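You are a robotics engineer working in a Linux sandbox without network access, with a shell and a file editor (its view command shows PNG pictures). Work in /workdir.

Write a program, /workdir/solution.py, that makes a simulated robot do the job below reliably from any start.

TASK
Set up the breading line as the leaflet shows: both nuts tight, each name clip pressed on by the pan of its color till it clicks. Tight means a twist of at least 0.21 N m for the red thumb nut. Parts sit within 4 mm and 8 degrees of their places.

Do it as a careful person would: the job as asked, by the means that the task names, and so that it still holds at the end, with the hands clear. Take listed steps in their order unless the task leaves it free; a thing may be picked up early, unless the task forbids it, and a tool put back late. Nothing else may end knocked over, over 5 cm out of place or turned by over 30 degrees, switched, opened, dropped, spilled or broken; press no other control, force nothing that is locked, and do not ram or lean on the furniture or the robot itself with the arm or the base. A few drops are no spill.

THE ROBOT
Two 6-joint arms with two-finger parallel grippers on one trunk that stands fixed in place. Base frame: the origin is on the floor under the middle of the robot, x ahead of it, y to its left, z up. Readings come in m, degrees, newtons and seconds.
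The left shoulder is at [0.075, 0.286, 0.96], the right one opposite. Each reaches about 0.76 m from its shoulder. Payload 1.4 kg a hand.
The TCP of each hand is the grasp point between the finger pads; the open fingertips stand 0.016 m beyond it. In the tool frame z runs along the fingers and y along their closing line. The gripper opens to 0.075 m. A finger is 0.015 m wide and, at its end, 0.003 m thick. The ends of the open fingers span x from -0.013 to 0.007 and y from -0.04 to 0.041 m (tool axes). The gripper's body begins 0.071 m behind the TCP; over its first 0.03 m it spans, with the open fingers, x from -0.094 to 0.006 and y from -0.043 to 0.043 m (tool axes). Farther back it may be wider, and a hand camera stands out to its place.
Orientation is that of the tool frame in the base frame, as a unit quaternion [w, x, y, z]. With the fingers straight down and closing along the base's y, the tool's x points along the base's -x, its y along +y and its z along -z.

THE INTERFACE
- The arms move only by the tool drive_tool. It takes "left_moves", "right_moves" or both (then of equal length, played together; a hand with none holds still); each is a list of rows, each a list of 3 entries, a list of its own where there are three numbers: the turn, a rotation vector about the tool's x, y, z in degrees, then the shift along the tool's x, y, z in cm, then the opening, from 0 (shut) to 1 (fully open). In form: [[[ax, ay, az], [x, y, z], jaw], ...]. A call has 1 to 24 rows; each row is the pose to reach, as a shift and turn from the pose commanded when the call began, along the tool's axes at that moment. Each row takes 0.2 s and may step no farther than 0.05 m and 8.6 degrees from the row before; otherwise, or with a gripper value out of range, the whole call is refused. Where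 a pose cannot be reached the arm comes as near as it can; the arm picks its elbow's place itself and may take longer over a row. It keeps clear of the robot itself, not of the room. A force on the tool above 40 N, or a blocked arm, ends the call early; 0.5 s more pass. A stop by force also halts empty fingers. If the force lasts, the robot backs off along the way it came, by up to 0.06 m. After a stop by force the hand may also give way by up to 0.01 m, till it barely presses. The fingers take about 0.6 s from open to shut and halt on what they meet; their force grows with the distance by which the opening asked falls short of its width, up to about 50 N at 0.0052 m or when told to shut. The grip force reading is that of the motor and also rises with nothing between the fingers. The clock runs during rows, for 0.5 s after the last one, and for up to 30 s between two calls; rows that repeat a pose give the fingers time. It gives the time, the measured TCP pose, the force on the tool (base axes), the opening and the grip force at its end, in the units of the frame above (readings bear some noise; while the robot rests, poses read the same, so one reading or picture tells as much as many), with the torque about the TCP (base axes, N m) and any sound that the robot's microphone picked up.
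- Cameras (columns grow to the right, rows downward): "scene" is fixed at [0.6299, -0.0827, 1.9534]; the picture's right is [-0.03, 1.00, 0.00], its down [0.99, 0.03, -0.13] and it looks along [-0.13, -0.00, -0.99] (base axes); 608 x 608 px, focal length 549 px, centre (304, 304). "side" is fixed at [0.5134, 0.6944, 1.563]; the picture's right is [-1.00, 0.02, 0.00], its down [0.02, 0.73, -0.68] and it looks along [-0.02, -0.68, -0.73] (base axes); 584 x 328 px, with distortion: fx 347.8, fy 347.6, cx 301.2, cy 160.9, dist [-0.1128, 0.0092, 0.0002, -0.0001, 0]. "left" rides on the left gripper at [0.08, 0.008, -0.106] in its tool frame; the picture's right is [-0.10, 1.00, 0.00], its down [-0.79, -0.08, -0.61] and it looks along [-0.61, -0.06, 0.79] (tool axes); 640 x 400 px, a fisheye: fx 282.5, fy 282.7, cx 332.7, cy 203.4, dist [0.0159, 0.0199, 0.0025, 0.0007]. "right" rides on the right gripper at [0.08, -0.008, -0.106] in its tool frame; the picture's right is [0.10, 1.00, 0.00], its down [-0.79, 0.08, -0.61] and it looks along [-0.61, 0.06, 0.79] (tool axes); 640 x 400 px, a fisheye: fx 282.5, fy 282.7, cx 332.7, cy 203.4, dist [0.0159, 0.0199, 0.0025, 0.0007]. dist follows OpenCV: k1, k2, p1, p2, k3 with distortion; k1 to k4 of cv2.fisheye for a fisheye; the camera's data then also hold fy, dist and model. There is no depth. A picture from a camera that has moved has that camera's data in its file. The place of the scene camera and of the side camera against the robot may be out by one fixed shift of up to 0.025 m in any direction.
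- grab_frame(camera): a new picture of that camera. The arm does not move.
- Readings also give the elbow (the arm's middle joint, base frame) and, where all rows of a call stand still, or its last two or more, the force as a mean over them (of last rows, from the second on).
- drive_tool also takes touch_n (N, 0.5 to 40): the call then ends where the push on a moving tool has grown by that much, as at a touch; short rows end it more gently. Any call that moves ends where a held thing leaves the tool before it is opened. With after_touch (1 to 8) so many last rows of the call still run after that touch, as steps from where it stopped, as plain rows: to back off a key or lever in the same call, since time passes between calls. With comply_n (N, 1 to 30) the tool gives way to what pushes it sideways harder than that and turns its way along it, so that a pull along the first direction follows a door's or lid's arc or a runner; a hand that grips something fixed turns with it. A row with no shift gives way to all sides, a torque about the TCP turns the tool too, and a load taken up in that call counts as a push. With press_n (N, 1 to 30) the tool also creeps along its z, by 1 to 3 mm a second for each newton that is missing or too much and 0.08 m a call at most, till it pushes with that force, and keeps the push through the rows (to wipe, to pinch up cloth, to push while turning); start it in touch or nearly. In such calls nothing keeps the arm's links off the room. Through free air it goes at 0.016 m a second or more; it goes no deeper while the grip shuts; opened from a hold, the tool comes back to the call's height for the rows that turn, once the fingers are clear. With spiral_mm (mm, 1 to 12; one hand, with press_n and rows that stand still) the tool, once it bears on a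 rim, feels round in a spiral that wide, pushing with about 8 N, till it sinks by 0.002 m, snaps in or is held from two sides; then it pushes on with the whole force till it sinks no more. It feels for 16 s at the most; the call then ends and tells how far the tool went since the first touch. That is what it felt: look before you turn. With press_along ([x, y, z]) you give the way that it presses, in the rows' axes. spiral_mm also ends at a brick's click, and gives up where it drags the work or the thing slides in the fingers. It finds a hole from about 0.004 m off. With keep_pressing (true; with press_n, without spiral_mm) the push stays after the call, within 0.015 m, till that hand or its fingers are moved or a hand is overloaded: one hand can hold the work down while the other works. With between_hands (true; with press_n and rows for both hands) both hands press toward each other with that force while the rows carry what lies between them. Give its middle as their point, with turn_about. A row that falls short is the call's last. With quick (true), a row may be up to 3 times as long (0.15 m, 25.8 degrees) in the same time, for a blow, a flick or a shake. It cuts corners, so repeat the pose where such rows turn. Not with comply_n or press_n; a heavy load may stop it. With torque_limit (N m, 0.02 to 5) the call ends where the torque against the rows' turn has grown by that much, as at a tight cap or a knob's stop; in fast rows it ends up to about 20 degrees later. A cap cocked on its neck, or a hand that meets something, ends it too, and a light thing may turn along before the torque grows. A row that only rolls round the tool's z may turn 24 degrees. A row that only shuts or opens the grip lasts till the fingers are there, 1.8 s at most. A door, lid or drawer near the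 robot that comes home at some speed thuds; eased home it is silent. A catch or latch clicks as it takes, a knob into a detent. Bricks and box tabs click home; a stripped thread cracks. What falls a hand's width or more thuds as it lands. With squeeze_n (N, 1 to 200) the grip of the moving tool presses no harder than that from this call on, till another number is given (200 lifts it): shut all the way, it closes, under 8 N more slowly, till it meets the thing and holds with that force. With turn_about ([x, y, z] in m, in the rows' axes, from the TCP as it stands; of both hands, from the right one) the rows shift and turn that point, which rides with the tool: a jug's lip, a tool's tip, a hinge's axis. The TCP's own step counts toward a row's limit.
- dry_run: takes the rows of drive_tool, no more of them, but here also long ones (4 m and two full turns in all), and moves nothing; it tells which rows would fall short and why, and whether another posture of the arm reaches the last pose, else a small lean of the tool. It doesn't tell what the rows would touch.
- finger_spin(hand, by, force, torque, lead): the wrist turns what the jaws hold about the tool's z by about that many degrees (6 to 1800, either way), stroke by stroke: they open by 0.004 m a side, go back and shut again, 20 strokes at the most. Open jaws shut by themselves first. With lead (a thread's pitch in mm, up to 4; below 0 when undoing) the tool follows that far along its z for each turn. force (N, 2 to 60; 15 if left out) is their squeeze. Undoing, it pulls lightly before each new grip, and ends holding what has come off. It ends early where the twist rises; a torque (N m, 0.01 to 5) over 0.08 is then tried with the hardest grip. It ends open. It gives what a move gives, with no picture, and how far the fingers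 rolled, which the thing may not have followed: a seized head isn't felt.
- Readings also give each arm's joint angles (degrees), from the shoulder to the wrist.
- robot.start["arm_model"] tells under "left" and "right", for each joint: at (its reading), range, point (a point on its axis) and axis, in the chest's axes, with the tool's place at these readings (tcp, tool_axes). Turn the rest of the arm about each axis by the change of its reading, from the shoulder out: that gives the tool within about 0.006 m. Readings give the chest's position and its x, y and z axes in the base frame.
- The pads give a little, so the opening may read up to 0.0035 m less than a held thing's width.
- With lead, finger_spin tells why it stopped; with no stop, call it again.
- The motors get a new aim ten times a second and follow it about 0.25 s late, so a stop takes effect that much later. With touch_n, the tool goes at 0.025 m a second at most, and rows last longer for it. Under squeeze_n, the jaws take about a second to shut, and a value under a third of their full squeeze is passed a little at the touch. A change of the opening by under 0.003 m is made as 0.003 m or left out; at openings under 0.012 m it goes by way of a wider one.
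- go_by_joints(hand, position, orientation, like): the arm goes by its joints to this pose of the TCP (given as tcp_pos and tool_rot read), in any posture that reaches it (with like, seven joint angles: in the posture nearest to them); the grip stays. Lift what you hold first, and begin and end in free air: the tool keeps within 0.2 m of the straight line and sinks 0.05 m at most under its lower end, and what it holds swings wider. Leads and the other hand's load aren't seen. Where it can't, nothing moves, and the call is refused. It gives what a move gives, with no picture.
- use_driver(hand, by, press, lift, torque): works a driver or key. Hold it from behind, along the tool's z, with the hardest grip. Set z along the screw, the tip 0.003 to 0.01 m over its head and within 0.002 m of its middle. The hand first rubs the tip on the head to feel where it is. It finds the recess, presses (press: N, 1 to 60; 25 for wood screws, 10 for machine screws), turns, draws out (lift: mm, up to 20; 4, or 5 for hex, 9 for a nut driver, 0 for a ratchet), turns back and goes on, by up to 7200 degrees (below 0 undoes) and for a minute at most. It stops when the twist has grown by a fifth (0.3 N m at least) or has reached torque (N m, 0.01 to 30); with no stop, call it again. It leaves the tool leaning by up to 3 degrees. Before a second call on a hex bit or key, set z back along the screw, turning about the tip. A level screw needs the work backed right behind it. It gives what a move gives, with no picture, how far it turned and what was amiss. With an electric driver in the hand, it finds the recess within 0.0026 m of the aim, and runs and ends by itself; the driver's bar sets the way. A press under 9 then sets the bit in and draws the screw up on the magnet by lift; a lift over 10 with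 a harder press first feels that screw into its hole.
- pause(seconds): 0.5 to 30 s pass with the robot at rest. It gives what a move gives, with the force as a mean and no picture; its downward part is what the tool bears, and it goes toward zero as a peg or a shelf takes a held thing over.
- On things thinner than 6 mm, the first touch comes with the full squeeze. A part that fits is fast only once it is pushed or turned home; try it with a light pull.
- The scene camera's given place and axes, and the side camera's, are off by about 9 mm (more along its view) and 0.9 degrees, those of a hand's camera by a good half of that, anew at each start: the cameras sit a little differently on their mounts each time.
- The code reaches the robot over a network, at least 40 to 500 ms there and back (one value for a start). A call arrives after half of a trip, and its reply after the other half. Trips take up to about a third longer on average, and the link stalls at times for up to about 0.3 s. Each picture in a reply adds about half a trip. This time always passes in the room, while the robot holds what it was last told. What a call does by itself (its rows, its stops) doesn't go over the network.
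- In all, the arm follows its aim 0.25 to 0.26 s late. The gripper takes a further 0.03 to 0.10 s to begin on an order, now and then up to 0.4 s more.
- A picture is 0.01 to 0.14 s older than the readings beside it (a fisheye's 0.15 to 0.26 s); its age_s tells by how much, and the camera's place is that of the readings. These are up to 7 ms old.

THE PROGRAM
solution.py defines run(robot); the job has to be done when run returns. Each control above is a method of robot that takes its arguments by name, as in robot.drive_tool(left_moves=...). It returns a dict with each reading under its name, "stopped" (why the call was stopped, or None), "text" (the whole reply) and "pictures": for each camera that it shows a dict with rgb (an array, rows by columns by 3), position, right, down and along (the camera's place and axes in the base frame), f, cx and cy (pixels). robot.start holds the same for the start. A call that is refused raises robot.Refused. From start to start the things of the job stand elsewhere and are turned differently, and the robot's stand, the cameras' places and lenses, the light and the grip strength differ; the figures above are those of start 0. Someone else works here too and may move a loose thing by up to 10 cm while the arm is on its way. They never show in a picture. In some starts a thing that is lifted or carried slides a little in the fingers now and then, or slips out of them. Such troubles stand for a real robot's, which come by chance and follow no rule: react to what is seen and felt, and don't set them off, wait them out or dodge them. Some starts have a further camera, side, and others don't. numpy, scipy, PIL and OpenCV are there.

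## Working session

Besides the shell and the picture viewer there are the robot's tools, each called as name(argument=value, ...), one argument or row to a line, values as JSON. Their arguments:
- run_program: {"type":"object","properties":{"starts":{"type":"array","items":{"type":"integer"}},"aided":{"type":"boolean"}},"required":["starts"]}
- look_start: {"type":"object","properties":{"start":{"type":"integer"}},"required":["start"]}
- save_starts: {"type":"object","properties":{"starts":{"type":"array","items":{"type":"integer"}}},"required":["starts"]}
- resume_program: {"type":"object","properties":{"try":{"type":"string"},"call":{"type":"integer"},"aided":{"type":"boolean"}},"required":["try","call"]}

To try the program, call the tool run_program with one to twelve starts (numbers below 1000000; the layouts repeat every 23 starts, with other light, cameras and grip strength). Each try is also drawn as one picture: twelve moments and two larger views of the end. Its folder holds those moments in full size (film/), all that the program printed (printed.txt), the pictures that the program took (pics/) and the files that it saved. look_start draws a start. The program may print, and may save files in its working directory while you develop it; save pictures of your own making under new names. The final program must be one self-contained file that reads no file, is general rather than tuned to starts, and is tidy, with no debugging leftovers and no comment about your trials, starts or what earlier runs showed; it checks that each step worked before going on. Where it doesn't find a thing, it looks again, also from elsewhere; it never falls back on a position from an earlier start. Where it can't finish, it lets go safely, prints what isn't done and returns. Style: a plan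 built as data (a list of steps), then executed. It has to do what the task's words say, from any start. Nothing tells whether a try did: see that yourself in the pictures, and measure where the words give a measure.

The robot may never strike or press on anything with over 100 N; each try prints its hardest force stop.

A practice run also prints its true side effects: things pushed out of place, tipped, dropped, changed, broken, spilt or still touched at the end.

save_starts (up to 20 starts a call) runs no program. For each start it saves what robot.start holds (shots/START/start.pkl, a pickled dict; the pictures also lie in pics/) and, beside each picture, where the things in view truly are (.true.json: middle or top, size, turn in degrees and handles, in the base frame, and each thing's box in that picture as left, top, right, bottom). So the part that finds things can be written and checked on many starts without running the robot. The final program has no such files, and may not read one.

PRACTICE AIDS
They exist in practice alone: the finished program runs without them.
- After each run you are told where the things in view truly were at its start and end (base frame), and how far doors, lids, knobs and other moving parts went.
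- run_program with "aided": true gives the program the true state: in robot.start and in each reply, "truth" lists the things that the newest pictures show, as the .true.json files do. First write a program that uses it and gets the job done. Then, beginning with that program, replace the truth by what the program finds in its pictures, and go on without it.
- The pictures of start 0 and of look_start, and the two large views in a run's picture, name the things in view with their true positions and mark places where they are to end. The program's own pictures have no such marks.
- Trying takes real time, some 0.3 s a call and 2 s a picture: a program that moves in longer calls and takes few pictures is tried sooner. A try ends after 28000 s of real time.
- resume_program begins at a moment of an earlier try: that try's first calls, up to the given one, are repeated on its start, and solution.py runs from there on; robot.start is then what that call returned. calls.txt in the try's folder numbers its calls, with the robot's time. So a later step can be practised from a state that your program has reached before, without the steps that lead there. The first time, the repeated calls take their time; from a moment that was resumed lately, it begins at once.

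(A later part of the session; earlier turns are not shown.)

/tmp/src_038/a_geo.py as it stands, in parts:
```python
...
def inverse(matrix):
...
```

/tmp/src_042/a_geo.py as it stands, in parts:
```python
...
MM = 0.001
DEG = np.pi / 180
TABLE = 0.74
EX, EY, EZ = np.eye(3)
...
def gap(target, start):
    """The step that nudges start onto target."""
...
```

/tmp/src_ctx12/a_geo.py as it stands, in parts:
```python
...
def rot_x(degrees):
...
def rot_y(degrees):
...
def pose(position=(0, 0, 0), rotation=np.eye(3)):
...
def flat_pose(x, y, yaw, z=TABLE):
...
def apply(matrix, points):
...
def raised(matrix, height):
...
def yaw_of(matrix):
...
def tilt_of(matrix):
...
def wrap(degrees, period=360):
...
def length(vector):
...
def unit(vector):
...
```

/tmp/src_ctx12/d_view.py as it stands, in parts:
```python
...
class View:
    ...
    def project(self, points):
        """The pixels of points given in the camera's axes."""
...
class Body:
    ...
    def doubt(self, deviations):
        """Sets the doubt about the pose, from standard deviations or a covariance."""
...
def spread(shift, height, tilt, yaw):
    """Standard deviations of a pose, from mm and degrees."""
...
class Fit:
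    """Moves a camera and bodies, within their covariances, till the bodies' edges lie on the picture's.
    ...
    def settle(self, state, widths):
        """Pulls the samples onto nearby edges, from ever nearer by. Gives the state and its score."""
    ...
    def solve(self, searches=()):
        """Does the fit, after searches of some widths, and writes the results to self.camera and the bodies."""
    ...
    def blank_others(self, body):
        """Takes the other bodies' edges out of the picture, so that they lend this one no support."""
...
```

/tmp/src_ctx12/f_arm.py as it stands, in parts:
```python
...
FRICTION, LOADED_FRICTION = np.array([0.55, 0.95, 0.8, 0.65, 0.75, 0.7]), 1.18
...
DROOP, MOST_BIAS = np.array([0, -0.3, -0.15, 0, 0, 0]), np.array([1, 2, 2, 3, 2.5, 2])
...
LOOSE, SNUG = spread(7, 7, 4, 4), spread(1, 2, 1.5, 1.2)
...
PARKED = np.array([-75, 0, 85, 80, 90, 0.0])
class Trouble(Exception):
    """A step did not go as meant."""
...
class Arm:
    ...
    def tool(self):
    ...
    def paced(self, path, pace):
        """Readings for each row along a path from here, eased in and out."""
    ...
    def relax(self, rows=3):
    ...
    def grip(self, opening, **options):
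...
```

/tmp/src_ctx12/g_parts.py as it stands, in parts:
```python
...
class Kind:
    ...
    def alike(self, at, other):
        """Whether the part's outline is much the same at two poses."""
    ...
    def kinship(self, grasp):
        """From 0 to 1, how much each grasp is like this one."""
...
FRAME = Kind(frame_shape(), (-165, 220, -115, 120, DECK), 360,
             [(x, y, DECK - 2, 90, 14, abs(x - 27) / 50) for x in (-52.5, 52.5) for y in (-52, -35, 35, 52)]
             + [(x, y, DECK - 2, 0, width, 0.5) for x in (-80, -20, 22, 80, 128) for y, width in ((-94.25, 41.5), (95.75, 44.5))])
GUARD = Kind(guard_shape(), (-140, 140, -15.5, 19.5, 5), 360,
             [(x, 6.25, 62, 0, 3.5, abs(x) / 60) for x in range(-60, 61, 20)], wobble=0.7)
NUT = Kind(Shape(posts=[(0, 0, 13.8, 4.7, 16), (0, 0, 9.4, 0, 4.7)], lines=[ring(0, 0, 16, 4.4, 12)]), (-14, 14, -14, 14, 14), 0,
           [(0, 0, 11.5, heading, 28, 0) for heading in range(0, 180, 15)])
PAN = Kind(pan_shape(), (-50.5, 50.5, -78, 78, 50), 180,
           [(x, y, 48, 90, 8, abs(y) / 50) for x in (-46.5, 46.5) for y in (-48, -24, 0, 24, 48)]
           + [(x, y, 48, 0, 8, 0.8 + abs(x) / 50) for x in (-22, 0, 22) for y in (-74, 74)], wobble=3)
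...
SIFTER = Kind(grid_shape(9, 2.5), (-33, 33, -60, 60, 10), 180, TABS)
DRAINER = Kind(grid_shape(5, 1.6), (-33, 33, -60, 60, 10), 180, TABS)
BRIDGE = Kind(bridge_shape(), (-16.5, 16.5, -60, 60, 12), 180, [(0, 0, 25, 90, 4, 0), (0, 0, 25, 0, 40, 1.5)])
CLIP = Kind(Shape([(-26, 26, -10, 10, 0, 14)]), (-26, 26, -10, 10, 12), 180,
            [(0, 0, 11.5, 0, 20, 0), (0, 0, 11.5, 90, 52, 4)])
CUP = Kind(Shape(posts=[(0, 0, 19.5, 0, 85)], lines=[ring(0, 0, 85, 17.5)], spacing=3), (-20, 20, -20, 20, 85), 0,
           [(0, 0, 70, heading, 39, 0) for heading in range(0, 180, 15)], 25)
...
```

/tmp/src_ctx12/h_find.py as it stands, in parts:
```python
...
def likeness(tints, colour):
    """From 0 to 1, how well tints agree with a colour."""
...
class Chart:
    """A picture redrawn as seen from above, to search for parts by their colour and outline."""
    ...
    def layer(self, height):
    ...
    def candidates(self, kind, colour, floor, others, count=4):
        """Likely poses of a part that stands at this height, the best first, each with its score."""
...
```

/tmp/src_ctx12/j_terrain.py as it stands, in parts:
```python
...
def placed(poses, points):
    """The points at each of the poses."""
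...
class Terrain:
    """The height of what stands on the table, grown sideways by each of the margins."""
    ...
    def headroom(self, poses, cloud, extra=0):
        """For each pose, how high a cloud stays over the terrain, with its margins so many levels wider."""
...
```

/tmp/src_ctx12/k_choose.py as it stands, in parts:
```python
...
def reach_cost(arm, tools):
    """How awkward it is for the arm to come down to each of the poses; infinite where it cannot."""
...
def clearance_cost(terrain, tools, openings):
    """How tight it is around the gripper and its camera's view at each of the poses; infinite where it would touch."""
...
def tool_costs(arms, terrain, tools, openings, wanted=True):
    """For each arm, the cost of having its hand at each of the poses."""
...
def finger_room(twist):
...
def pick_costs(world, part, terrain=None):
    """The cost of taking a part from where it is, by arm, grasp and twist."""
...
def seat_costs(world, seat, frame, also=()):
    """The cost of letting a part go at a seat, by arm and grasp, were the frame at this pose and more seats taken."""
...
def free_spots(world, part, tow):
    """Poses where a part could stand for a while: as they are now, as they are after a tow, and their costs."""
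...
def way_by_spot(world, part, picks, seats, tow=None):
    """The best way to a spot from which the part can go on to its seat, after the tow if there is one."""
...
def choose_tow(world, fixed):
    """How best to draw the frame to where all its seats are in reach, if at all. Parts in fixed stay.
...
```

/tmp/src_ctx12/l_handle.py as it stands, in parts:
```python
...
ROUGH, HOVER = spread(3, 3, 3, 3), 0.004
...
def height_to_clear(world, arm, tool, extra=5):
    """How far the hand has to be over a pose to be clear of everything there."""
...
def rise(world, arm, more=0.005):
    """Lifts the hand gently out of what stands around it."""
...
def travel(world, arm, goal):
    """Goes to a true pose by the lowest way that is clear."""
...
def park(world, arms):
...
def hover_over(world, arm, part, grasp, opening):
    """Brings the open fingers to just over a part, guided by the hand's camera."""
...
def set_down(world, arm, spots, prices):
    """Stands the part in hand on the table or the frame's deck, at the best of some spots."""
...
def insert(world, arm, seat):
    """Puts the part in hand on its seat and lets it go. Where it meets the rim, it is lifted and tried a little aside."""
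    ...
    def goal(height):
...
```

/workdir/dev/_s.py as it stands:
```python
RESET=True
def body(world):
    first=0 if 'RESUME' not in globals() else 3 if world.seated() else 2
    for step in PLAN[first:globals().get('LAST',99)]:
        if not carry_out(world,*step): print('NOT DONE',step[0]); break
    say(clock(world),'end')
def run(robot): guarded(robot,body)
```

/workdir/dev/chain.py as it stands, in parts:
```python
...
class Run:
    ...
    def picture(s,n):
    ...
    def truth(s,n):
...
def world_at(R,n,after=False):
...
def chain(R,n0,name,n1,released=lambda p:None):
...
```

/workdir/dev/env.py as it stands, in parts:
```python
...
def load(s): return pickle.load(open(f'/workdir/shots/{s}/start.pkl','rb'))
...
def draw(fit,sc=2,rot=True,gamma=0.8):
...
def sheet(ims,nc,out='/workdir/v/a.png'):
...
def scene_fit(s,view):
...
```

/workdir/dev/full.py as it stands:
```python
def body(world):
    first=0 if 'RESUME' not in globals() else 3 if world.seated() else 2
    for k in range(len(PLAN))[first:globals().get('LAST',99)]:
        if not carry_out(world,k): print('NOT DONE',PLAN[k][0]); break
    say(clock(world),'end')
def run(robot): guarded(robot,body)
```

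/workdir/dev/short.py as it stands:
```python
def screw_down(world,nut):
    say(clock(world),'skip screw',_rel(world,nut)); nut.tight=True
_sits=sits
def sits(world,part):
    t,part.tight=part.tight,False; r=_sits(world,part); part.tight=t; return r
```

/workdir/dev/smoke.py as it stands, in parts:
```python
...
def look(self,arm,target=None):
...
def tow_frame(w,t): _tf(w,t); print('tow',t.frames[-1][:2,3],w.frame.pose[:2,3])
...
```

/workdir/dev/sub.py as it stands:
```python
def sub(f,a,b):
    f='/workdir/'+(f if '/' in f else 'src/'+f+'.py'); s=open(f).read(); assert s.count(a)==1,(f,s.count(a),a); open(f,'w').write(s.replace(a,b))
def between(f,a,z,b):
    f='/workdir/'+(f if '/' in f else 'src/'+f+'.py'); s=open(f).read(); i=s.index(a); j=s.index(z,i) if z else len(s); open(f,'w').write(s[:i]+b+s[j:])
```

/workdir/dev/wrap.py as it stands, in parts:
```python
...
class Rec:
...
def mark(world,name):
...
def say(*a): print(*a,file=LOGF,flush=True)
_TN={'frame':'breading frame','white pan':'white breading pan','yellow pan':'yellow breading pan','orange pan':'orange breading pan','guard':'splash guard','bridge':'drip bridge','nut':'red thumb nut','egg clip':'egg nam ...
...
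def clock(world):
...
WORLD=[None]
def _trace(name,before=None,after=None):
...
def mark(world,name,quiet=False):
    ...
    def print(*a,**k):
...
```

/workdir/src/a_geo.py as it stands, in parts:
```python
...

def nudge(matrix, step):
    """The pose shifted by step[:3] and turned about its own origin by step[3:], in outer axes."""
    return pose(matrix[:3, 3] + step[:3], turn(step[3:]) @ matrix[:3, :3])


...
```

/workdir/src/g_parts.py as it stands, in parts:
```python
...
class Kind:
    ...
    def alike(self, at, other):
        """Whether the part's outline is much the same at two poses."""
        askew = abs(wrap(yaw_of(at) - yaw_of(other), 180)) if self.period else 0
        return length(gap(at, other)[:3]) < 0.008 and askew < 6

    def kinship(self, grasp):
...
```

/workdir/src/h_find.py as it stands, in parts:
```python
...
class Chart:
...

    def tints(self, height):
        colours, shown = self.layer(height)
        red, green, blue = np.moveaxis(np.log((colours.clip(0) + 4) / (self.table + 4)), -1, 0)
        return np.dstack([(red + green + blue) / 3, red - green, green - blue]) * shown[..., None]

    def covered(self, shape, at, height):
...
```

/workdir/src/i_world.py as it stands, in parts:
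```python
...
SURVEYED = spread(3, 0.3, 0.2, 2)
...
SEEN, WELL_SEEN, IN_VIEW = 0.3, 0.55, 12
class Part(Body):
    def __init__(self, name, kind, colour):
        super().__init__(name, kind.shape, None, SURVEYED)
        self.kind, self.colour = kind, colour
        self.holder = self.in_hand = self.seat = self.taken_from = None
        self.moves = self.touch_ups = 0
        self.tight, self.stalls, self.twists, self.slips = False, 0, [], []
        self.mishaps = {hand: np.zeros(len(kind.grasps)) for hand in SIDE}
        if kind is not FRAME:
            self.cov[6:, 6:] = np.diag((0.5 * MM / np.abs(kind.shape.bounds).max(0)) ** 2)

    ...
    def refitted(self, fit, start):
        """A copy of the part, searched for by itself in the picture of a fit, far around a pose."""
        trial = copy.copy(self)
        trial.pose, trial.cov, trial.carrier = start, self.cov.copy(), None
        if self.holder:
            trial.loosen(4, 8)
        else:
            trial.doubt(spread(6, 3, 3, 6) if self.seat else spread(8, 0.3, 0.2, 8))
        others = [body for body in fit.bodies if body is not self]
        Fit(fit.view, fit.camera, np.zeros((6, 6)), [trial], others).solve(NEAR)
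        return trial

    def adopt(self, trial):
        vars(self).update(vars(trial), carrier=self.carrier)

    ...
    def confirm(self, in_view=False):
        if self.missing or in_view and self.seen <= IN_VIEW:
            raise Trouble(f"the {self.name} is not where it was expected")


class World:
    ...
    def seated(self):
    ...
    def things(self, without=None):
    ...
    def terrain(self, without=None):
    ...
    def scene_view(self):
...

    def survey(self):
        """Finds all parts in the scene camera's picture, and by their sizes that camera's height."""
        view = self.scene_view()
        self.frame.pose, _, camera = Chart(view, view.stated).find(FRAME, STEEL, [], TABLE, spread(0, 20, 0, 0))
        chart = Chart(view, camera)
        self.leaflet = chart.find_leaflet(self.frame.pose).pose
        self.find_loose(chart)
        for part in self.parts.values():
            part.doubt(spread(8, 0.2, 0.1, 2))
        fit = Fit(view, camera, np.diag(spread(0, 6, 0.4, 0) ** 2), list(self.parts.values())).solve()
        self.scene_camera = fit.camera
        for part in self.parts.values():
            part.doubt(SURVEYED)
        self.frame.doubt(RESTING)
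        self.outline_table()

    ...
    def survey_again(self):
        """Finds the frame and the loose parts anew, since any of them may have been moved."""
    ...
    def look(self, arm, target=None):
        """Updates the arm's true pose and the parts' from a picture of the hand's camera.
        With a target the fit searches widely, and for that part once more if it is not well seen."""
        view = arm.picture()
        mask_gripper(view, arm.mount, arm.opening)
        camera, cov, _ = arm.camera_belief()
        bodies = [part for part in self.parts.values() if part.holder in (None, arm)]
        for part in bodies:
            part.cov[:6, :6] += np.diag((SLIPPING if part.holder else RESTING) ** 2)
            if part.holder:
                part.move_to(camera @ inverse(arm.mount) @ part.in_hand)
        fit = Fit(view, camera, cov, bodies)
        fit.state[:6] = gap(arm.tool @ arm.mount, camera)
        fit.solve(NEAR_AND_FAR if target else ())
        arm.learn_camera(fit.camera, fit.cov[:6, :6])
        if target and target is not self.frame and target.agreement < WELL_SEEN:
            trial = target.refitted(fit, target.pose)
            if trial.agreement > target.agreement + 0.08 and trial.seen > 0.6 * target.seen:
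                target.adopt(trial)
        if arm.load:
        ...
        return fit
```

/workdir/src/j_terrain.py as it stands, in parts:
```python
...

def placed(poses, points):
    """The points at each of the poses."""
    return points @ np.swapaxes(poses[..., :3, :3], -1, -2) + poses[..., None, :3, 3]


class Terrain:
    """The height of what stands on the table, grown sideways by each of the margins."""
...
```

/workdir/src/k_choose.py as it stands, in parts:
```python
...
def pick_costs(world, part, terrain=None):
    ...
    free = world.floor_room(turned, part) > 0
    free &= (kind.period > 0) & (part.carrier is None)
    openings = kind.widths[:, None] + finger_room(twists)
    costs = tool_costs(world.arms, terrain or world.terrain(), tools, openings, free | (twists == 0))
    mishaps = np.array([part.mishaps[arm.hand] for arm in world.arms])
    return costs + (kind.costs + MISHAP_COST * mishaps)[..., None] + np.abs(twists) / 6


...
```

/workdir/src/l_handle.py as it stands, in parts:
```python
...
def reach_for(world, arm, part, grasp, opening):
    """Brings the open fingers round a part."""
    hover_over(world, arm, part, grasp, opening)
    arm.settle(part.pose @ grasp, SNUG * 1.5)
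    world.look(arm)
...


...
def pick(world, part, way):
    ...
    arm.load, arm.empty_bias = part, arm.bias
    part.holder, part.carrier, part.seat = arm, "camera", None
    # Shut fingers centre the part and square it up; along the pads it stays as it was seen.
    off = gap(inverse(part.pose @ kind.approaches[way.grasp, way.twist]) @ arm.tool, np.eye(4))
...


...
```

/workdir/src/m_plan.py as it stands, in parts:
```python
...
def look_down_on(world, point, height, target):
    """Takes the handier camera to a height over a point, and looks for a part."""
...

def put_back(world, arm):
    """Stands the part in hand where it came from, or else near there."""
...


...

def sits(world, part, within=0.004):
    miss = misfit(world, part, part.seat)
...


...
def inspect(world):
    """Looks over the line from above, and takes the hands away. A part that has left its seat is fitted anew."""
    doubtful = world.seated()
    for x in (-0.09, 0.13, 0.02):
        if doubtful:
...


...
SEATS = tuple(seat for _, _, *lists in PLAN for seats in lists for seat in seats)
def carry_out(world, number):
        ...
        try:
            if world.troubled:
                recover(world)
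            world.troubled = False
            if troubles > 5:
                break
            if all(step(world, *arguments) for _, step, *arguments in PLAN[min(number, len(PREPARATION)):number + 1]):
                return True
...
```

```bash
cd /workdir && cat > /tmp/e.py <<'E'
exec(open('/workdir/dev/sub.py').read())
sub('h_find','''    def tints(self, height):
        colours, shown = self.layer(height)
        red, green, blue = np.moveaxis(np.log((colours.clip(0) + 4) / (self.table + 4)), -1, 0)
        return np.dstack([(red + green + blue) / 3, red - green, green - blue]) * shown[..., None]
''','''    def against_table(self, colours):
        red, green, blue = np.moveaxis(np.log((colours.clip(0) + 4) / (self.table + 4)), -1, 0)
        return np.dstack([(red + green + blue) / 3, red - green, green - blue])

    def tints(self, height):
        colours, shown = self.layer(height)
        return self.against_table(colours) * shown[..., None]
''')
sub('i_world','''        self.holder = self.in_hand = self.seat = self.taken_from = None
''','''        self.holder = self.in_hand = self.seat = self.refuge = self.lost_at = None
        self.askew = False
''')
sub('i_world','''            trial.doubt(spread(6, 3, 3, 6) if self.seat else spread(8, 0.3, 0.2, 8))
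''','''            trial.doubt(spread(6, 3, 3, 6) if self.seat or self.askew else spread(8, 0.3, 0.2, 8))
''')
sub('i_world','''        if self.missing or in_view and self.seen <= IN_VIEW:
''','''        if self.missing or in_view and self.seen <= IN_VIEW:
            if not (self.holder or self.seat or self.kind is FRAME):
                self.lost_at = self.pose
''')
sub('i_world','''        bodies = [part for part in self.parts.values() if part.holder in (None, arm)]
''','''        bodies = [part for part in self.parts.values() if part.holder in (None, arm) and part.lost_at is None]
''')
sub('i_world','''    def survey(self):
''','''    def scene_fit(self):
        """The parts that are not lost, as a new picture of the scene camera shows them."""
        known = [copy.copy(part) for part in self.parts.values() if part.lost_at is None]
        return Fit(self.scene_view(), self.scene_camera, np.diag(spread(1, 1, 0.05, 0.05) ** 2), known).solve()

    def survey(self):
''')
open('/workdir/src/j_u_lost.py','w').write('''# ---------------------------------------------------------------- a part that may lie any way up

BLURS = (9, 6, 4, 2.5, 1.5)
RESTING_FACES = [rot_x(90), rot_x(-90), rot_y(90), rot_y(-90), rot_x(180)]


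class Clues:
    """What a picture tells of a lost part: edges and patches of its colour that no other part accounts for."""

    def __init__(self, fit, part):
        view, self.into_camera = fit.view, inverse(fit.camera)
        colour = (likeness(Chart(view, fit.camera).against_table(view.smooth), part.colour) - 0.5) * view.usable
        for other in fit.bodies:
            if other.seen and length(np.subtract(other.colour, part.colour)) < 0.2:
                pixels = view.project(apply(self.into_camera @ other.pose, other.shape.points))
                cv2.fillConvexPoly(colour, cv2.convexHull(pixels.round().astype(np.int32)), 0)
        fit.blank_others(part)
        slope = np.stack(np.gradient(np.sqrt(view.smooth + 20), axis=(1, 0)), -1) @ (1, 1j)
        edges = (slope ** 2).sum(-1) / ((np.abs(slope) ** 2).sum(-1) + 0.25 ** 2) * view.usable
        self.view, self.scale = view, view.focal[0] * MM / length((self.into_camera @ part.lost_at)[:3, 3])
        self.maps = {blur: (gaussian_filter(edges, blur * self.scale) * np.hypot(blur * self.scale, 1),
                            gaussian_filter(colour, blur * self.scale / 2)) for blur in BLURS}

    def scores(self, poses, points, steps, blur):
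        """How well the edge samples of the part suit the picture, blurred by so many mm, at each of the poses."""
        def read(image, pixels):
            column, row = np.moveaxis((pixels + 0.5).astype(int).clip(0, np.subtract(image.shape[::-1], 1)), -1, 0)
            return image[row, column]

        inner = 0.8 * points + 0.2 * points.mean(0)
        pixels, onward, inside = (self.view.project(placed(self.into_camera @ poses, cloud))
                                  for cloud in (points, points + unit(steps) * MM, inner))
        along = (onward - pixels) @ (1, 1j)
        edges, colour = self.maps[blur]
        across = -(read(edges, pixels) * along.conj() ** 2).real / (np.abs(along) + 1e-9) / self.scale
        return (across + 0.6 * read(colour, inside)).mean(-1)


def likeliest_pose(terrain, part, clues, places):
    """The pose of a lost part that best suits the clues, at rest on the terrain near one of some places."""
    random, shape = np.random.default_rng(len(clues)), part.shape
    pick = random.permutation(len(shape.points))[:90]
    points, steps, middle = shape.points[pick], shape.steps[pick], shape.bounds.mean(0)
    cloud = shape.points[::1 + len(shape.points) // 150]
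    cloud = cloud, np.zeros(len(cloud), int)

    def posed(middles, rotations):
        poses = np.tile(np.eye(4), (len(middles), 1, 1))
        poses[:, :3, :3], poses[:, :3, 3] = rotations, middles - rotations @ middle
        return poses

    def turns(vectors):
        return Rotation.from_rotvec(vectors).as_matrix()

    def scores(poses, blur):
        afloat = np.minimum(np.abs(terrain.headroom(poses, cloud)) / 0.015, 1)
        return np.mean([view.scores(poses, points, steps, blur) for view in clues], 0) - 0.1 * afloat

    found, count = [], 4000
    for place, width in places:
        tips = turns(random.normal(0, 22 * DEG, (count, 3)) * (1, 1, 0) * (random.random((count, 1)) < 0.7))
        tips[:count // 8] = np.resize(RESTING_FACES, (count // 8, 3, 3))
        poses = posed(place + random.normal(0, width, (count, 3)), turns(np.outer(random.uniform(0, 7, count), EZ)) @ tips)
        poses[:, 2, 3] -= terrain.headroom(poses, cloud)
        found.append(poses[np.argsort(-scores(poses, BLURS[0]))[:12]])
    best = np.vstack([[part.pose], *found])
    for blur in np.repeat(BLURS, 3):
        draws = random.normal(0, 0.7 * blur * MM, (len(best), 4000 // len(best), 6))
        draws[:, 0] = 0
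        starts, flat = best.repeat(draws.shape[1], 0), draws.reshape(-1, 6)
        poses = posed(placed(starts, middle[None])[:, 0] + flat[:, :3],
                      turns(flat[:, 3:] / length(points - middle).mean()) @ starts[:, :3, :3])
        marks = scores(poses, blur).reshape(len(best), -1)
        best = poses.reshape(len(best), -1, 4, 4)[np.arange(len(best)), marks.argmax(1)]
        best = best[np.argsort(-marks.max(1))[:int(0.8 * len(best)) + 1]]
    return best[0]


''')
sub('k_choose','''    free &= (kind.period > 0) & (part.carrier is None)
    openings = kind.widths[:, None] + finger_room(twists)
    costs = tool_costs(world.arms, terrain or world.terrain(), tools, openings, free | (twists == 0))
''','''    free &= kind.period > 0 and not (part.carrier or part.askew)
    openings = kind.widths[:, None] + finger_room(twists)
    costs = tool_costs(world.arms, terrain or world.terrain(part if part.askew else None), tools, openings, free | (twists == 0))
    if part.askew:
        upright = flat_pose(0.5, 0, 0, TABLE + 0.2)
        costs += clearance_cost(Terrain([(part.shape, upright)]), upright @ kind.approaches, openings)
''')
sub('l_handle','''    """Brings the open fingers round a part."""
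    hover_over(world, arm, part, grasp, opening)
''','''    """Brings the open fingers round a part; one that lies askew is neared along its own upright."""
    before = raised(grasp, 0.022 * part.askew)
    hover_over(world, arm, part, before, opening)
    if part.askew:
        arm.settle(part.pose @ before, SNUG * 1.5)
        world.look(arm)
        arm.settle(part.pose @ before, SNUG * 1.5)
''')
sub('l_handle','''    part.holder, part.carrier, part.seat = arm, "camera", None
''','''    part.holder, part.carrier, part.seat, part.askew = arm, "camera", None, False
''')
between('m_plan','def put_back(world, arm):','def sits(','''def hunt(world, part):
    """Looks for a lost part from ever more sides, till a new picture bears out the pose that was found for it."""
    scene = world.scene_fit()
    clues = [Clues(scene, part)]
    likely = Chart(scene.view, scene.camera).candidates(part.kind, part.colour, TABLE, world.things(part))
    places = [(part.lost_at[:3, 3], width) for width in (0.02, 0.035, 0.06) * 4] + [(at[:3, 3], 0.015) for at, _ in likely]
    for aside in (0, 0.08, -0.08, 0.04, -0.04):
        fit = look_down_on(world, np.r_[part.pose[:2, 3] + (0, aside), TABLE], 0.22, world.frame)
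        clues.append(Clues(fit, part))
        trial = part.refitted(fit, part.pose)
        if trial.seen <= IN_VIEW or trial.agreement < WELL_SEEN:
            part.pose = likeliest_pose(world.terrain(part), part, clues, places)
            part.askew = tilt_of(part.pose) > 6 or part.pose[2, 3] > TABLE + 0.006
            if not part.askew:
                part.pose = flat_pose(*part.pose[:2, 3], yaw_of(part.pose))
            if trial.missing or not part.kind.alike(part.pose, trial.pose):
                continue
        part.adopt(trial)
        part.lost_at = None
        return
    raise Trouble(f"the {part.name} is nowhere to be seen")


def put_back(world, arm):
    """Stands the part in hand at its refuge, or else on a free spot nearby."""
    part = arm.load
    spots, _, costs = free_spots(world, part, None)
    costs += np.minimum(reach_cost(arm, spots[:, None] @ part.kind.turns @ inverse(part.in_hand)).min(1), 100)
    best = costs.argsort()[:30]
    set_down(world, arm, np.vstack([[part.refuge], spots[best]]), np.r_[0, costs[best]])


def withdraw(world):
    """Puts down what is held and takes the hands away. What has left the fingers counts as lost."""
    for arm in world.arms:
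        if arm.load and arm.opening > 0.001:
            try:
                put_back(world, arm)
            except Trouble as trouble:
                print(trouble)
        arm.bias, arm.band = DROOP, FRICTION
        if part := arm.load:
            arm.load = part.holder = part.carrier = None
            part.pose = part.lost_at = arm.tool @ part.in_hand
        if np.abs(arm.joints - PARKED).max() > 10:
            arm.relax()
            if arm.opening > 0.001:
                arm.grip(max(arm.jaw, arm.opening + 0.008))
            rise(world, arm, 0.02)
    park(world, world.arms)


def recover(world):
    """Takes the hands away, finds everything anew, and stands up what has fallen."""
    withdraw(world)
    for part in world.parts.values():
        if part.askew or part.lost_at is not None:
            part.lost_at = part.pose if part.lost_at is None else part.lost_at
            part.pose, part.carrier, part.askew = flat_pose(*part.pose[:2, 3], yaw_of(part.pose)), None, False
    world.survey_again()
    for part in world.parts.values():
        if part.lost_at is not None:
            hunt(world, part)
            if part.askew and not set_aside(world, part):
                raise Trouble(f"the {part.name} lies where it cannot be taken")
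            park(world, world.arms)


def move(world, part, way, seat=None):
    """Takes a part to its seat, or to the way's spot. A grasp that has gone wrong is less liked from then on."""
    part.refuge = way.spot if part.askew else part.pose
    try:
        pick(world, part, way)
        if way.spot is None:
            insert(world, way.arm, seat)
        else:
            set_down(world, way.arm, way.spot[None], np.zeros(1))
            part.moves += 1
    except Trouble:
        part.mishaps[way.arm.hand] += part.kind.kinship(way.grasp)
        raise


def set_aside(world, part, tow=None):
    """Stands a part on a free spot, out of the way of a tow if there is one. Tells whether it could."""
    frame = tow.frames[-1] if tow else world.frame.pose
    seats = [seat_costs(world, seat, frame) for seat in SEATS if part.name in seat.names]
    way = way_by_spot(world, part, pick_costs(world, part), np.min(seats, 0), tow)
    if np.isfinite(way.cost):
        move(world, part, way)
    return np.isfinite(way.cost)


def bring_frame(world):
    """Takes one step toward having the frame within easy reach. Tells whether it is there."""
    fixed = []
    while tow := choose_tow(world, fixed):
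        if not tow.blockers:
            tow_frame(world, tow)
            return False
        stuck = next((part for part in tow.blockers if not set_aside(world, part, tow)), None)
        if not stuck:
            return False
        fixed.append(stuck)
    return True


''')
sub('m_plan','''    doubtful = world.seated()
''','''    doubtful = [part for part in world.seated() if part.kind not in (GUARD, NUT)]
''')
sub('m_plan','''            if world.troubled:
                recover(world)
            world.troubled = False
            if troubles > 5:
                break
''','''            if troubles > 7:
                withdraw(world)
                break
            if world.troubled:
                recover(world)
            world.troubled = False
''')
E
python /tmp/e.py && ls src && cat dev/env.py && python - <<'E'
import pickle,glob
d=glob.glob('/workdir/runs/042_start123')[0]
st,log=pickle.load(open(d+'/log.pkl','rb'))
T=[r['truth'] for n,k,r in log if r and r.get('truth')][-1]
print([o for o in T if 'white' in o['name']])
E
grep -n "!!\|recover" runs/042_start123/trace.txt | head -20; grep -n "!!\|recover" runs/029_start17/trace.txt | head
```

```text
a_geo.py
b_shapes.py
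c_kin.py
d_view.py
e_gripper.py
f_arm.py
g_parts.py
h_find.py
i_world.py
j_terrain.py
j_u_lost.py
k_choose.py
l_handle.py
m_plan.py
import pickle,json,glob,sys,time,os
for _f in [f[9:] for f in sorted(glob.glob('/workdir/src/*.py'))]+['dev/models.py']: exec(compile(open('/workdir/'+_f).read(),_f,'exec'))
np.set_printoptions(suppress=True,precision=2,linewidth=220)
def load(s): return pickle.load(open(f'/workdir/shots/{s}/start.pkl','rb'))
def truth(s):
    out={}
    for c in ('scene','side','left','right'):
        try: t=json.load(open(f'/workdir/shots/{s}/pics/000_{c}.true.json'))['things']
        except FileNotFoundError: continue
        for o in t: out[(o['name'],tuple(o['centre']))]=o
    return [o for o in out.values() if o['name'] in KIND]
def toolpose(d,h):
    q=d[h+'_tool_rot']; return pose(d[h+'_tcp_pos'],Rotation.from_quat([q[1],q[2],q[3],q[0]]).as_matrix())
def g6(v): return np.r_[v[:3]/MM,v[3:]/DEG]
def draw(fit,sc=2,rot=True,gamma=0.8):
    im=cv2.resize((255*(fit.view.rgb/255.)**gamma).astype('u1'),None,fx=sc,fy=sc,interpolation=cv2.INTER_CUBIC)
    if len(fit.owner)>=10:
        px=fit.linearise(fit.state)[0]
        for p,m in zip(px,getattr(fit,'match',np.zeros(len(px)))):
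            cv2.circle(im,tuple(int(v) for v in ((p+.5)*sc-.5)*8),6,(0,255,0) if m>0.3 else (255,0,255),-1,cv2.LINE_AA,3)
    return im[::-1,::-1].copy() if rot and fit.view.fisheye else im
def sheet(ims,nc,out='/workdir/v/a.png'):
    h=max(i.shape[0] for i in ims);w=max(i.shape[1] for i in ims)
    ims=[cv2.copyMakeBorder(i,0,h-i.shape[0],0,w-i.shape[1],0) for i in ims]
    while len(ims)%nc: ims.append(np.zeros_like(ims[0]))
    cv2.imwrite(out,np.vstack([np.hstack(ims[i:i+nc]) for i in range(0,len(ims),nc)])[...,::-1])
def rough_mask(view,tool,opening):
    cam=inverse(view.stated)@tool
    g=opening/2/MM
    hulls=[[(x,s*(g+y),z) for x,y,z in[(8,-2,20),(-14,-2,20),(8,5,20),(-14,5,20),(10,-3,-70),(-90,-3,-70),(10,32,-60),(-90,32,-60)]] for s in(-1,1)]
    hulls+=[[(x,y,z) for x in(-100,10) for y in(-62,62) for z in(-66,-160)]]
    for h in hulls:
        h=np.array(h)*MM; t=np.linspace(0,1,7)[:,None,None,None]
        P=(h[:,None]*t+h[None]*(1-t)).reshape(-1,3)
        cv2.fillConvexPoly(view.usable,cv2.convexHull(view.project(apply(cam,P)).astype('i4')),0)
def ray(view,px):
    p=(np.asarray(px,float)-view.centre)/view.focal; r=length(p); a=r.copy() if np.ndim(r) else r
    if view.fisheye:
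        for _ in range(20): a=r/np.polyval([*view.dist[3::-1],1],a**2)
        return np.r_[p/r*np.sin(a),np.cos(a)]
    return unit(np.r_[p,1])
def runlog(name): return pickle.load(open(f'/workdir/runs/{name}/log.pkl','rb'))
SH={k:build(k) for k in PAR}
def scene_fit(s,view):
    bodies=[Body(o['name'],SH[KIND[o['name']]],true_pose(o),spread(.5,.2,.1,.3)) for o in truth(s%23)]
    return Fit(view,view.stated,np.diag(spread(14,16,.6,.6)**2),bodies).solve(NEAR)
def scenes():
    for s in range(40): yield s,View(load(s)['pictures']['scene'])
    for f in sorted(glob.glob('/workdir/runs/01[23]_*')):
        st,log=runlog(os.path.basename(f)); yield int(f.split('start')[1]),View([d for n,k,d in log if n=='grab_frame' and k['camera']=='scene'][0]['pictures']['scene'])
TN={'frame':'breading frame','white pan':'white breading pan','yellow pan':'yellow breading pan','orange pan':'orange breading pan','guard':'splash guard','bridge':'drip bridge','nut':'red thumb nut','egg clip':'egg name clip','crumbs clip':'crumbs name clip','starch clip':'starch name clip','cup':'fork cup'}
def tname(n): n=n.rstrip(' 12'); return TN.get(n,n)
def true_of(part,things,to_true=np.eye(4)):
    return min([o for o in things if o['name']==tname(part.name)],key=lambda o:length(true_pose(o)[:2,3]-(to_true@part.pose)[:2,3]))
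class Fake:
    def __init__(s,start): s.start=start; s.next=None
    def grab_frame(s,camera): return s.next
[{'name': 'white breading pan', 'centre': [0.449, 0.103, 0.819], 'size': [0.101, 0.156, 0.05], 'yaw': -46.0, 'tilt': 18, 'foot_top_z': [0.768, 0.871]}]
263:!! STOP 831 stopped in row 22 (left hand): the held thing left the tool; the commanded pose is now the
264:!! Trouble in 'hang the pans in the frame': the left arm was stopped: stopped in row 22 (left hand): the held thing left the tool; the commanded pose is now the measured one
265: 832 2107s recover 
266: 837 2118s   recover -> 0.17 0.81 0.86 0.70 0.72 0.81 0.79 0.89 0.84 0.76 0.61
269:!! Trouble in 'hang the pans in the frame': the white pan is not where it was expected
270: 840 2136s recover 
271: 846 2151s   recover -> 0.18 0.81 0.86 0.70 0.72 0.81 0.79 0.88 0.84 0.77 0.62
274:!! Trouble in 'hang the pans in the frame': the white pan is not where it was expected
275: 849 2167s recover 
276: 855 2180s   recover -> 0.18 0.81 0.86 0.70 0.72 0.81 0.79 0.88 0.84 0.76 0.62
295:!! Trouble in 'hang the pans in the frame': the white pan is not where it was expected
296: 893 2263s recover 
297: 899 2278s   recover -> 0.17 0.82 0.70 0.72 0.81 0.79 0.89 0.84 0.78 0.61
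300:!! Trouble in 'hang the pans in the frame': the white pan is not where it was expected
301: 902 2292s recover 
302: 908 2305s   recover -> 0.18 0.82 0.70 0.72 0.81 0.79 0.89 0.84 0.77 0.62
305:!! Trouble in 'hang the pans in the frame': the white pan is not where it was expected
306: 911 2321s recover 
307: 917 2334s   recover -> 0.17 0.82 0.70 0.72 0.81 0.79 0.89 0.84 0.77 0.61
308:!! NOT DONE hang the pans in the frame
33:!! frame: the crumbs clip is not where it was expected
34:  86  194s recover 
35:  91  207s   recover -> 0.86 0.87 0.86 0.89 0.75 0.76 0.83 0.83 0.89 0.87 0.71 0.85 0.95 0.78
52:!! frame: the guard is not where it was expected
53: 131  306s recover 
54: 137  320s   recover -> 0.86 0.88 0.86 0.87 0.75 0.76 0.84 0.83 0.89 0.89 0.69 0.85 0.94 0.78
55:!! splash guard: the guard cannot be reached
56: 137  320s recover 
57: 138  320s   recover -> 0.86 0.88 0.86 0.87 0.75 0.76 0.84 0.83 0.89 0.89 0.69 0.85 0.94 0.78
58:!! splash guard: the guard cannot be reached
```

```bash
cd /workdir && export OMP_NUM_THREADS=1 OPENBLAS_NUM_THREADS=1 && cat > /tmp/e.py <<'E'
exec(open('/workdir/dev/sub.py').read())
sub('j_terrain','''def placed(poses, points):
    """The points at each of the poses."""
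    return points @ np.swapaxes(poses[..., :3, :3], -1, -2) + poses[..., None, :3, 3]


''','')
sub('a_geo','''def nudge(''','''def placed(poses, points):
    """The points at each of the poses."""
    return points @ np.swapaxes(poses[..., :3, :3], -1, -2) + poses[..., None, :3, 3]


def nudge(''')
sub('g_parts','''        """Whether the part's outline is much the same at two poses."""
        askew = abs(wrap(yaw_of(at) - yaw_of(other), 180)) if self.period else 0
        return length(gap(at, other)[:3]) < 0.008 and askew < 6
''','''        """Whether the part lies much the same at two poses."""
        return length(placed(at @ self.turns, self.shape.points) - apply(other, self.shape.points)).mean(-1).min() < 0.008
''')
sub('i_world','''    def adopt(self, trial):
''','''    def lay(self, at):
        """Sets the pose of a part that was lost. One that is nearly upright on the table is taken to be so."""
        self.askew = tilt_of(at) > 6 or at[2, 3] > TABLE + 0.006
        self.pose = at if self.askew else flat_pose(*at[:2, 3], yaw_of(at))
        self.doubt(spread(3, 3, 3, 3) if self.askew else SURVEYED)

    def adopt(self, trial):
''')
sub('m_plan','''            part.pose = likeliest_pose(world.terrain(part), part, clues, places)
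            part.askew = tilt_of(part.pose) > 6 or part.pose[2, 3] > TABLE + 0.006
            if not part.askew:
                part.pose = flat_pose(*part.pose[:2, 3], yaw_of(part.pose))
            if trial.missing or not part.kind.alike(part.pose, trial.pose):
                continue
        part.adopt(trial)
''','''            part.lay(likeliest_pose(world.terrain(part), part, clues, places))
            if trial.missing or not part.kind.alike(part.pose, trial.pose):
                continue
        part.lay(trial.pose)
''')
sub('m_plan','''            part.pose, part.carrier, part.askew = flat_pose(*part.pose[:2, 3], yaw_of(part.pose)), None, False
''','''            part.lay(flat_pose(*part.pose[:2, 3], yaw_of(part.pose)))
            part.carrier = None
''')
E
python /tmp/e.py; grep -n "wrap(" src/*.py; sed -n 255,295p runs/042_start123/trace.txt | cut -c1-200
cat > dev/t_h0.py <<'E'
exec(open('/workdir/dev/chain.py').read().split("if __name__")[0])
R=Run('042_start123'); W=world_at(R,840); p=W.parts['white pan']; print(p.pose[:3,3])
n=max(k for k in R.log if k<840 and R.log[k][0]=='grab_frame' and R.log[k][1]['camera']=='scene')
p.lost_at=pose((0.47,0.08,0.85)); W.robot.next={'pictures':{'scene':R.picture(n)}}; t0=time.time()
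fit=W.scene_fit(); C=[Clues(fit,p)]; print(time.time()-t0)
likely = Chart(fit.view, fit.camera).candidates(p.kind, p.colour, TABLE, W.things(p))
places = [(p.lost_at[:3, 3], width) for width in (0.02, 0.035, 0.06) * 4] + [(at[:3, 3], 0.015) for at, _ in likely]
at=likeliest_pose(W.terrain(p),p,C,places); print(time.time()-t0,apply(at,p.shape.bounds.mean(0))*1000,yaw_of(at),tilt_of(at),[o for o in R.truth(n) if 'white' in o['name'] or 'frame' in o['name']],apply(W.frame.pose,(.0275,.0015,0))*1000)
p.lay(at); t=p.refitted(fit,at); print(t.agreement,t.seen,apply(t.pose,p.shape.bounds.mean(0))*1000,yaw_of(t.pose),tilt_of(t.pose))
f=Fit(fit.view,fit.camera,np.zeros((6,6)),[t]).solve()
e,c=C[0].maps[1.5]; 
sheet([draw(f,3)[450:1200,600:1500],cv2.resize(np.dstack([np.abs(e)*255,(c+.5)*255,0*c]).clip(0,255).astype('u1'),None,fx=3,fy=3)[450:1200,600:1500]],2)
E
python dev/t_h0.py
```

```text
src/a_geo.py:84:def wrap(degrees, period=360):
             look 816 [-0.5 -1.4 -0.1 -0.2  0.2 -0.1] frame 0.59/448 nut 2 0.71/55
 816 2068s   screw_down -> nut 2 (110.1 98.0 z64.0 yaw-0.0 tilt0.0) 0.71/55 TRUE(110 98 z64 yaw162 tilt0)
 816 2068s move white pan left p10 h2 t0 cost 0.6 seat
             look 821 [-0.6 -1.7  2.4 -0.6 -0.5  0.2] frame 0.00/0 white pan 0.89/284
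             look 823 [ 0.7 -0.8  1.4 -0.5 -0.5  0.2] frame 0.00/0 white pan 0.86/302
             look 825 [ 0.9 -0.6  1.6 -0.5 -0.4  0.2] frame 0.00/0 white pan 0.82/297
             look 830 [ 0.7 -0.6  1.2 -0.4 -0.3  0.2] frame 0.00/0 white pan 0.85/244
 830 2099s   pick -> open 8.5 off [-0.8  1.   0.1  0.7 -4.4 -0. ] 0.85/244
!! STOP 831 stopped in row 22 (left hand): the held thing left the tool; the commanded pose is now the
!! Trouble in 'hang the pans in the frame': the left arm was stopped: stopped in row 22 (left hand): the held thing left the tool; the commanded pose is now the measured one
 832 2107s recover 
 837 2118s   recover -> 0.17 0.81 0.86 0.70 0.72 0.81 0.79 0.89 0.84 0.76 0.61
 837 2118s move white pan left p20 h2 t0 cost 1.0 seat
             look 840 [ 1.4  1.4  0.5 -0.2 -0.4 -0.1] frame 0.28/105 white pan 0.04/263
!! Trouble in 'hang the pans in the frame': the white pan is not where it was expected
 840 2136s recover 
 846 2151s   recover -> 0.18 0.81 0.86 0.70 0.72 0.81 0.79 0.88 0.84 0.77 0.62
 846 2151s move white pan left p20 h12 t0 cost 1.5 seat
             look 849 [ 0.1 -1.2 -1.2  0.  -0.2 -0.3] frame 0.25/233 white pan 0.04/322
!! Trouble in 'hang the pans in the frame': the white pan is not where it was expected
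 849 2167s recover 
 855 2180s   recover -> 0.18 0.81 0.86 0.70 0.72 0.81 0.79 0.88 0.84 0.76 0.62
 855 2180s move orange pan left p28 h12 t0 cost 1.9 seat
             look 857 [-0.2  0.7  0.2 -0.1  0.4 -0.5] frame 0.27/278 orange pan 0.70/331
             look 859 [-0.5  0.7  0.3 -0.2  0.4 -0.4] frame 0.27/255 orange pan 0.68/331
             look 862 [-0.6  1.5 -0.1 -0.2  0.2 -0.2] frame 0.34/235 orange pan 0.68/312
             look 866 [-0.5  0.3  0.6 -0.   0.5 -0.2] frame 0.29/240 orange pan 0.71/305
 866 2211s   pick -> open 8.5 off [ 1.2 -0.6 -0.4  4.6 -0.2 -0.2] 0.71/305
             look 869 [ 2.4 -1.4 -2.7  0.7 -0.2 -0.2] frame 0.61/157 orange pan 0.69/306
             look 871 [ 1.4  0.  -1.9  0.5 -0.2 -0. ] frame 0.61/219 orange pan 0.67/306
             look 873 [ 0.7  0.8 -1.6  0.6 -0.1 -0. ] frame 0.63/212 orange pan 0.68/306
             look 878 [ 0.4  0.9 -1.2  0.5 -0.1 -0.1] frame 0.60/209 orange pan 0.67/307
             look 883 [ 0.1  0.8 -1.   0.4 -0.1 -0.1] frame 0.60/204 orange pan 0.68/306
 883 2243s   close_in -> orange pan (104.2 -2.5 z59.0 yaw-0.2 tilt2.1) 0.68/306 TRUE(103 -2 z55 yaw-180 tilt2)
             look 886 [ 1.7  2.1 -1.   0.5  0.1  0.1] frame 0.54/227 orange pan 0.70/267
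 886 2249s let_go orange pan (105.9 3.7 z30.7 yaw0.2 tilt0.4) 0.70/267 TRUE(103 3 z29 yaw-180 tilt1)
             look 890 [ 0.8  1.3 -1.1  0.3 -0.1  0.1] frame 0.58/230 orange pan 0.74/329
 890 2254s   let_go -> orange pan (107.9 1.7 z11.5 yaw0.1 tilt0.2) 0.74/329 TRUE(106 1 z11 yaw-180 tilt0)
 890 2254s move white pan left p20 h7 t0 cost 1.5 seat
             look 893 [ 1.7 -0.6  3.3 -0.2 -0.6  0.2] frame 0.34/175 white pan 0.03/293
!! Trouble in 'hang the pans in the frame': the white pan is not where it was expected
[0.54 0.32 0.74]
0.6021573543548584
3.6693286895751953 [456.01 118.72 826.44] 129.7283444928787 3.605303330165577 [{'name': 'breading frame', 'centre': [0.443, -0.059, 0.778], 'size': [0.385, 0.233, 0.076], 'yaw': -91.0, 'tilt': 0, 'foot_top_z': [0.74, 0.816]}, {'name': 'white breading pan', 'centre': [0.449, 0.103, 0.819], 'size': [0.101, 0.156, 0.05], 'yaw': -46.0, 'tilt': 18, 'foot_top_z': [0.768, 0.871]}] [454.77 -40.03 740.66]
0.7004349438803394 81.5237305877586 [456.01 118.41 823.51] 129.3450607505026 1.5862696406302794
```

View /workdir/v/a.png

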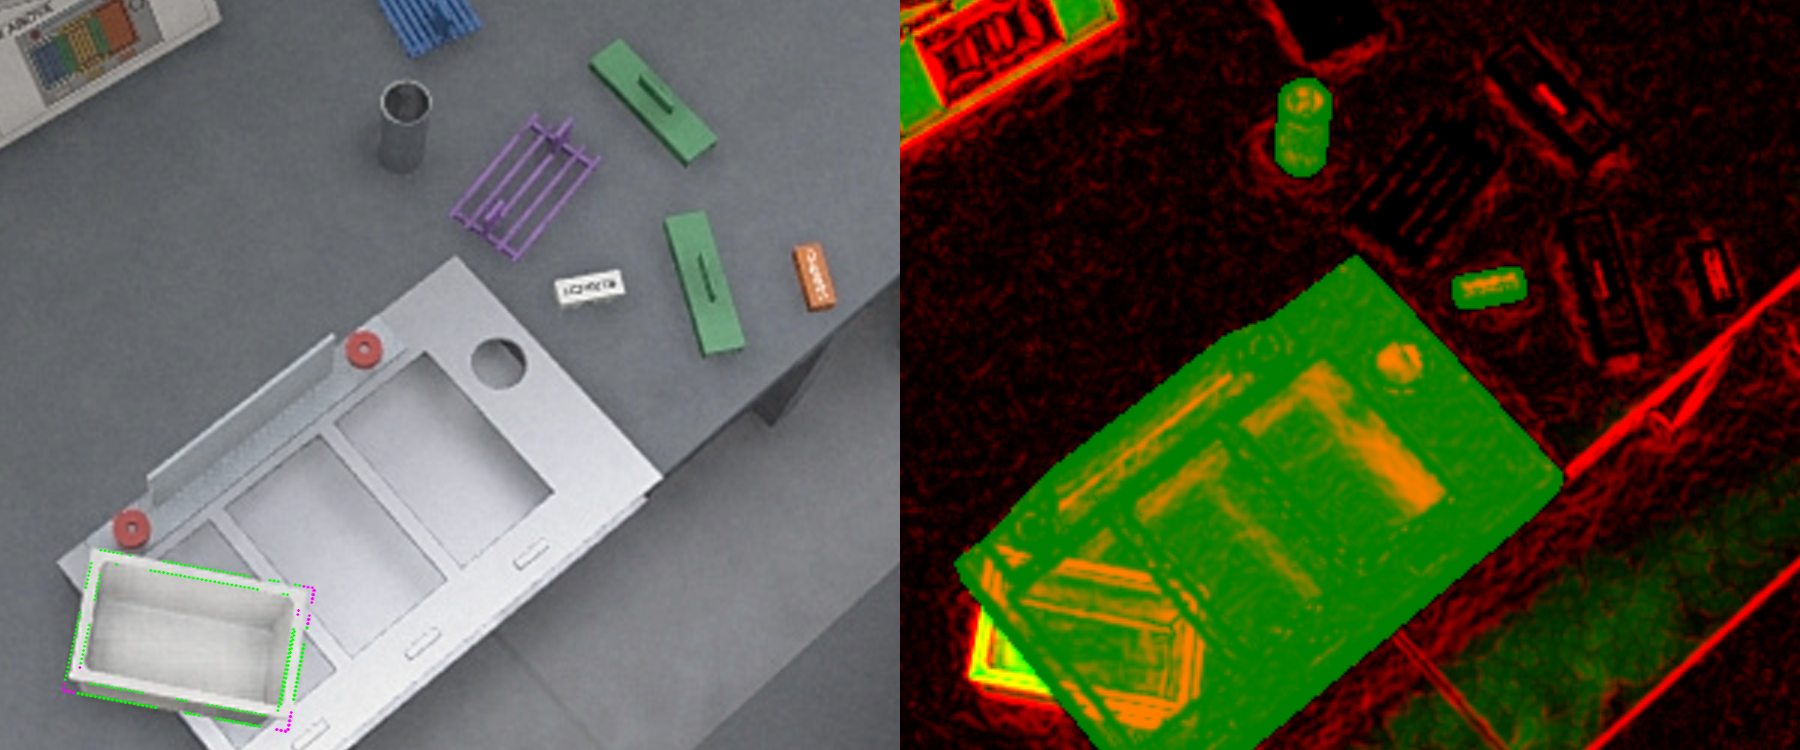

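```bash
cd /workdir && export OMP_NUM_THREADS=1 OPENBLAS_NUM_THREADS=1 && cat > /tmp/e.py <<'E'
exec(open('/workdir/dev/sub.py').read())
sub('m_plan','''        if trial.seen <= IN_VIEW or trial.agreement < WELL_SEEN:
''','''        if part.askew or trial.seen <= IN_VIEW or trial.agreement < WELL_SEEN:
''')
sub('a_geo','''def wrap(degrees, period=360):
    return (degrees + period / 2) % period - period / 2


''','')
E
python /tmp/e.py; sed -i '0,/^import pickle as _pk/s//def wrap(d,p=360): return (d+p\/2)%p-p\/2\nimport pickle as _pk/' dev/wrap.py; sed -i '2a def wrap(d,p=360): return (d+p/2)%p-p/2' dev/env.py
cat >> dev/wrap.py <<'E'
def _mid(w,p): return '%s (%.0f %.0f z%.0f yaw%.0f tilt%.0f)'%(p.name,*(apply(inverse(w.frame.pose)@p.pose,p.shape.bounds.mean(0))/MM),wrap(yaw_of(p.pose)-yaw_of(w.frame.pose)),tilt_of(p.pose))
def _tmid(world,part):
    T=world.robot.truth or []; n=part.name.rstrip(' 12'); c=[o for o in T if o['name']==_TN.get(n,n)]; f=[o for o in T if o['name']=='breading frame']
    if not c or not f: return 'unseen'
    o=min(c,key=lambda o:length(np.array(o['centre'][:2])-part.pose[:2,3])); f=f[0]; F=flat_pose(*f['centre'][:2],f['yaw'])@pose((-0.0275,-0.0015,0))
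    return 'TRUE(%.0f %.0f z%.0f yaw%.0f tilt%.0f)'%(*(apply(inverse(F),o['centre'])/MM),wrap(o['yaw']-f['yaw']),o['tilt'])
if 'hunt' in globals():
    _trace('hunt',lambda w,p:(FOCUS.__setitem__(0,p),mark(w,'h%d'%w.robot.n),p.name)[2],lambda r,w,p:_mid(w,p)+' '+_tmid(w,p))
    _lay=Part.lay
    def _lay2(self,at): _lay(self,at); say(clock(WORLD[0]),'   lay',_mid(WORLD[0],self))
    Part.lay=_lay2
E
cat > dev/drop.py <<'E'
_co=carry_over; DROPPED=set(); RNG=[None]
def carry_over(world,arm,goal):
    p=arm.load
    if RNG[0] is None: RNG[0]=np.random.default_rng(int(abs(world.frame.pose[0,3])*1e7))
    if p.name not in DROPPED and goal[2,3]>TABLE+.02:
        DROPPED.add(p.name)
        if RNG[0].random()<DROP.get(p.kind,0):
            f=arm.follow; tool=goal@inverse(p.in_hand)
            def cut(path,pace):
                rows=arm.paced(path,pace); f(rows[:int(len(rows)*RNG[0].uniform(.45,.95))+1],pace)
            arm.follow=cut
            try: travel(world,arm,raised(tool,max(HOVER,height_to_clear(world,arm,tool))+0.015))
            finally: del arm.follow
            p.pose=arm.tool@p.in_hand; say(clock(world),'DROP',_mid(world,p)); arm.grip(arm.opening+.014); arm.grip(0); raise Trouble('dropped '+p.name)
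    _co(world,arm,goal)
DROP={PAN:.55,SIFTER:.4,DRAINER:.4,BRIDGE:.4,CLIP:.3,CUP:.5,GUARD:.15,NUT:.1}
E
cat dev/short.py dev/drop.py dev/full.py > dev/_s.py && python dev/mk.py dev/_s.py
```

```text
(no output)
```

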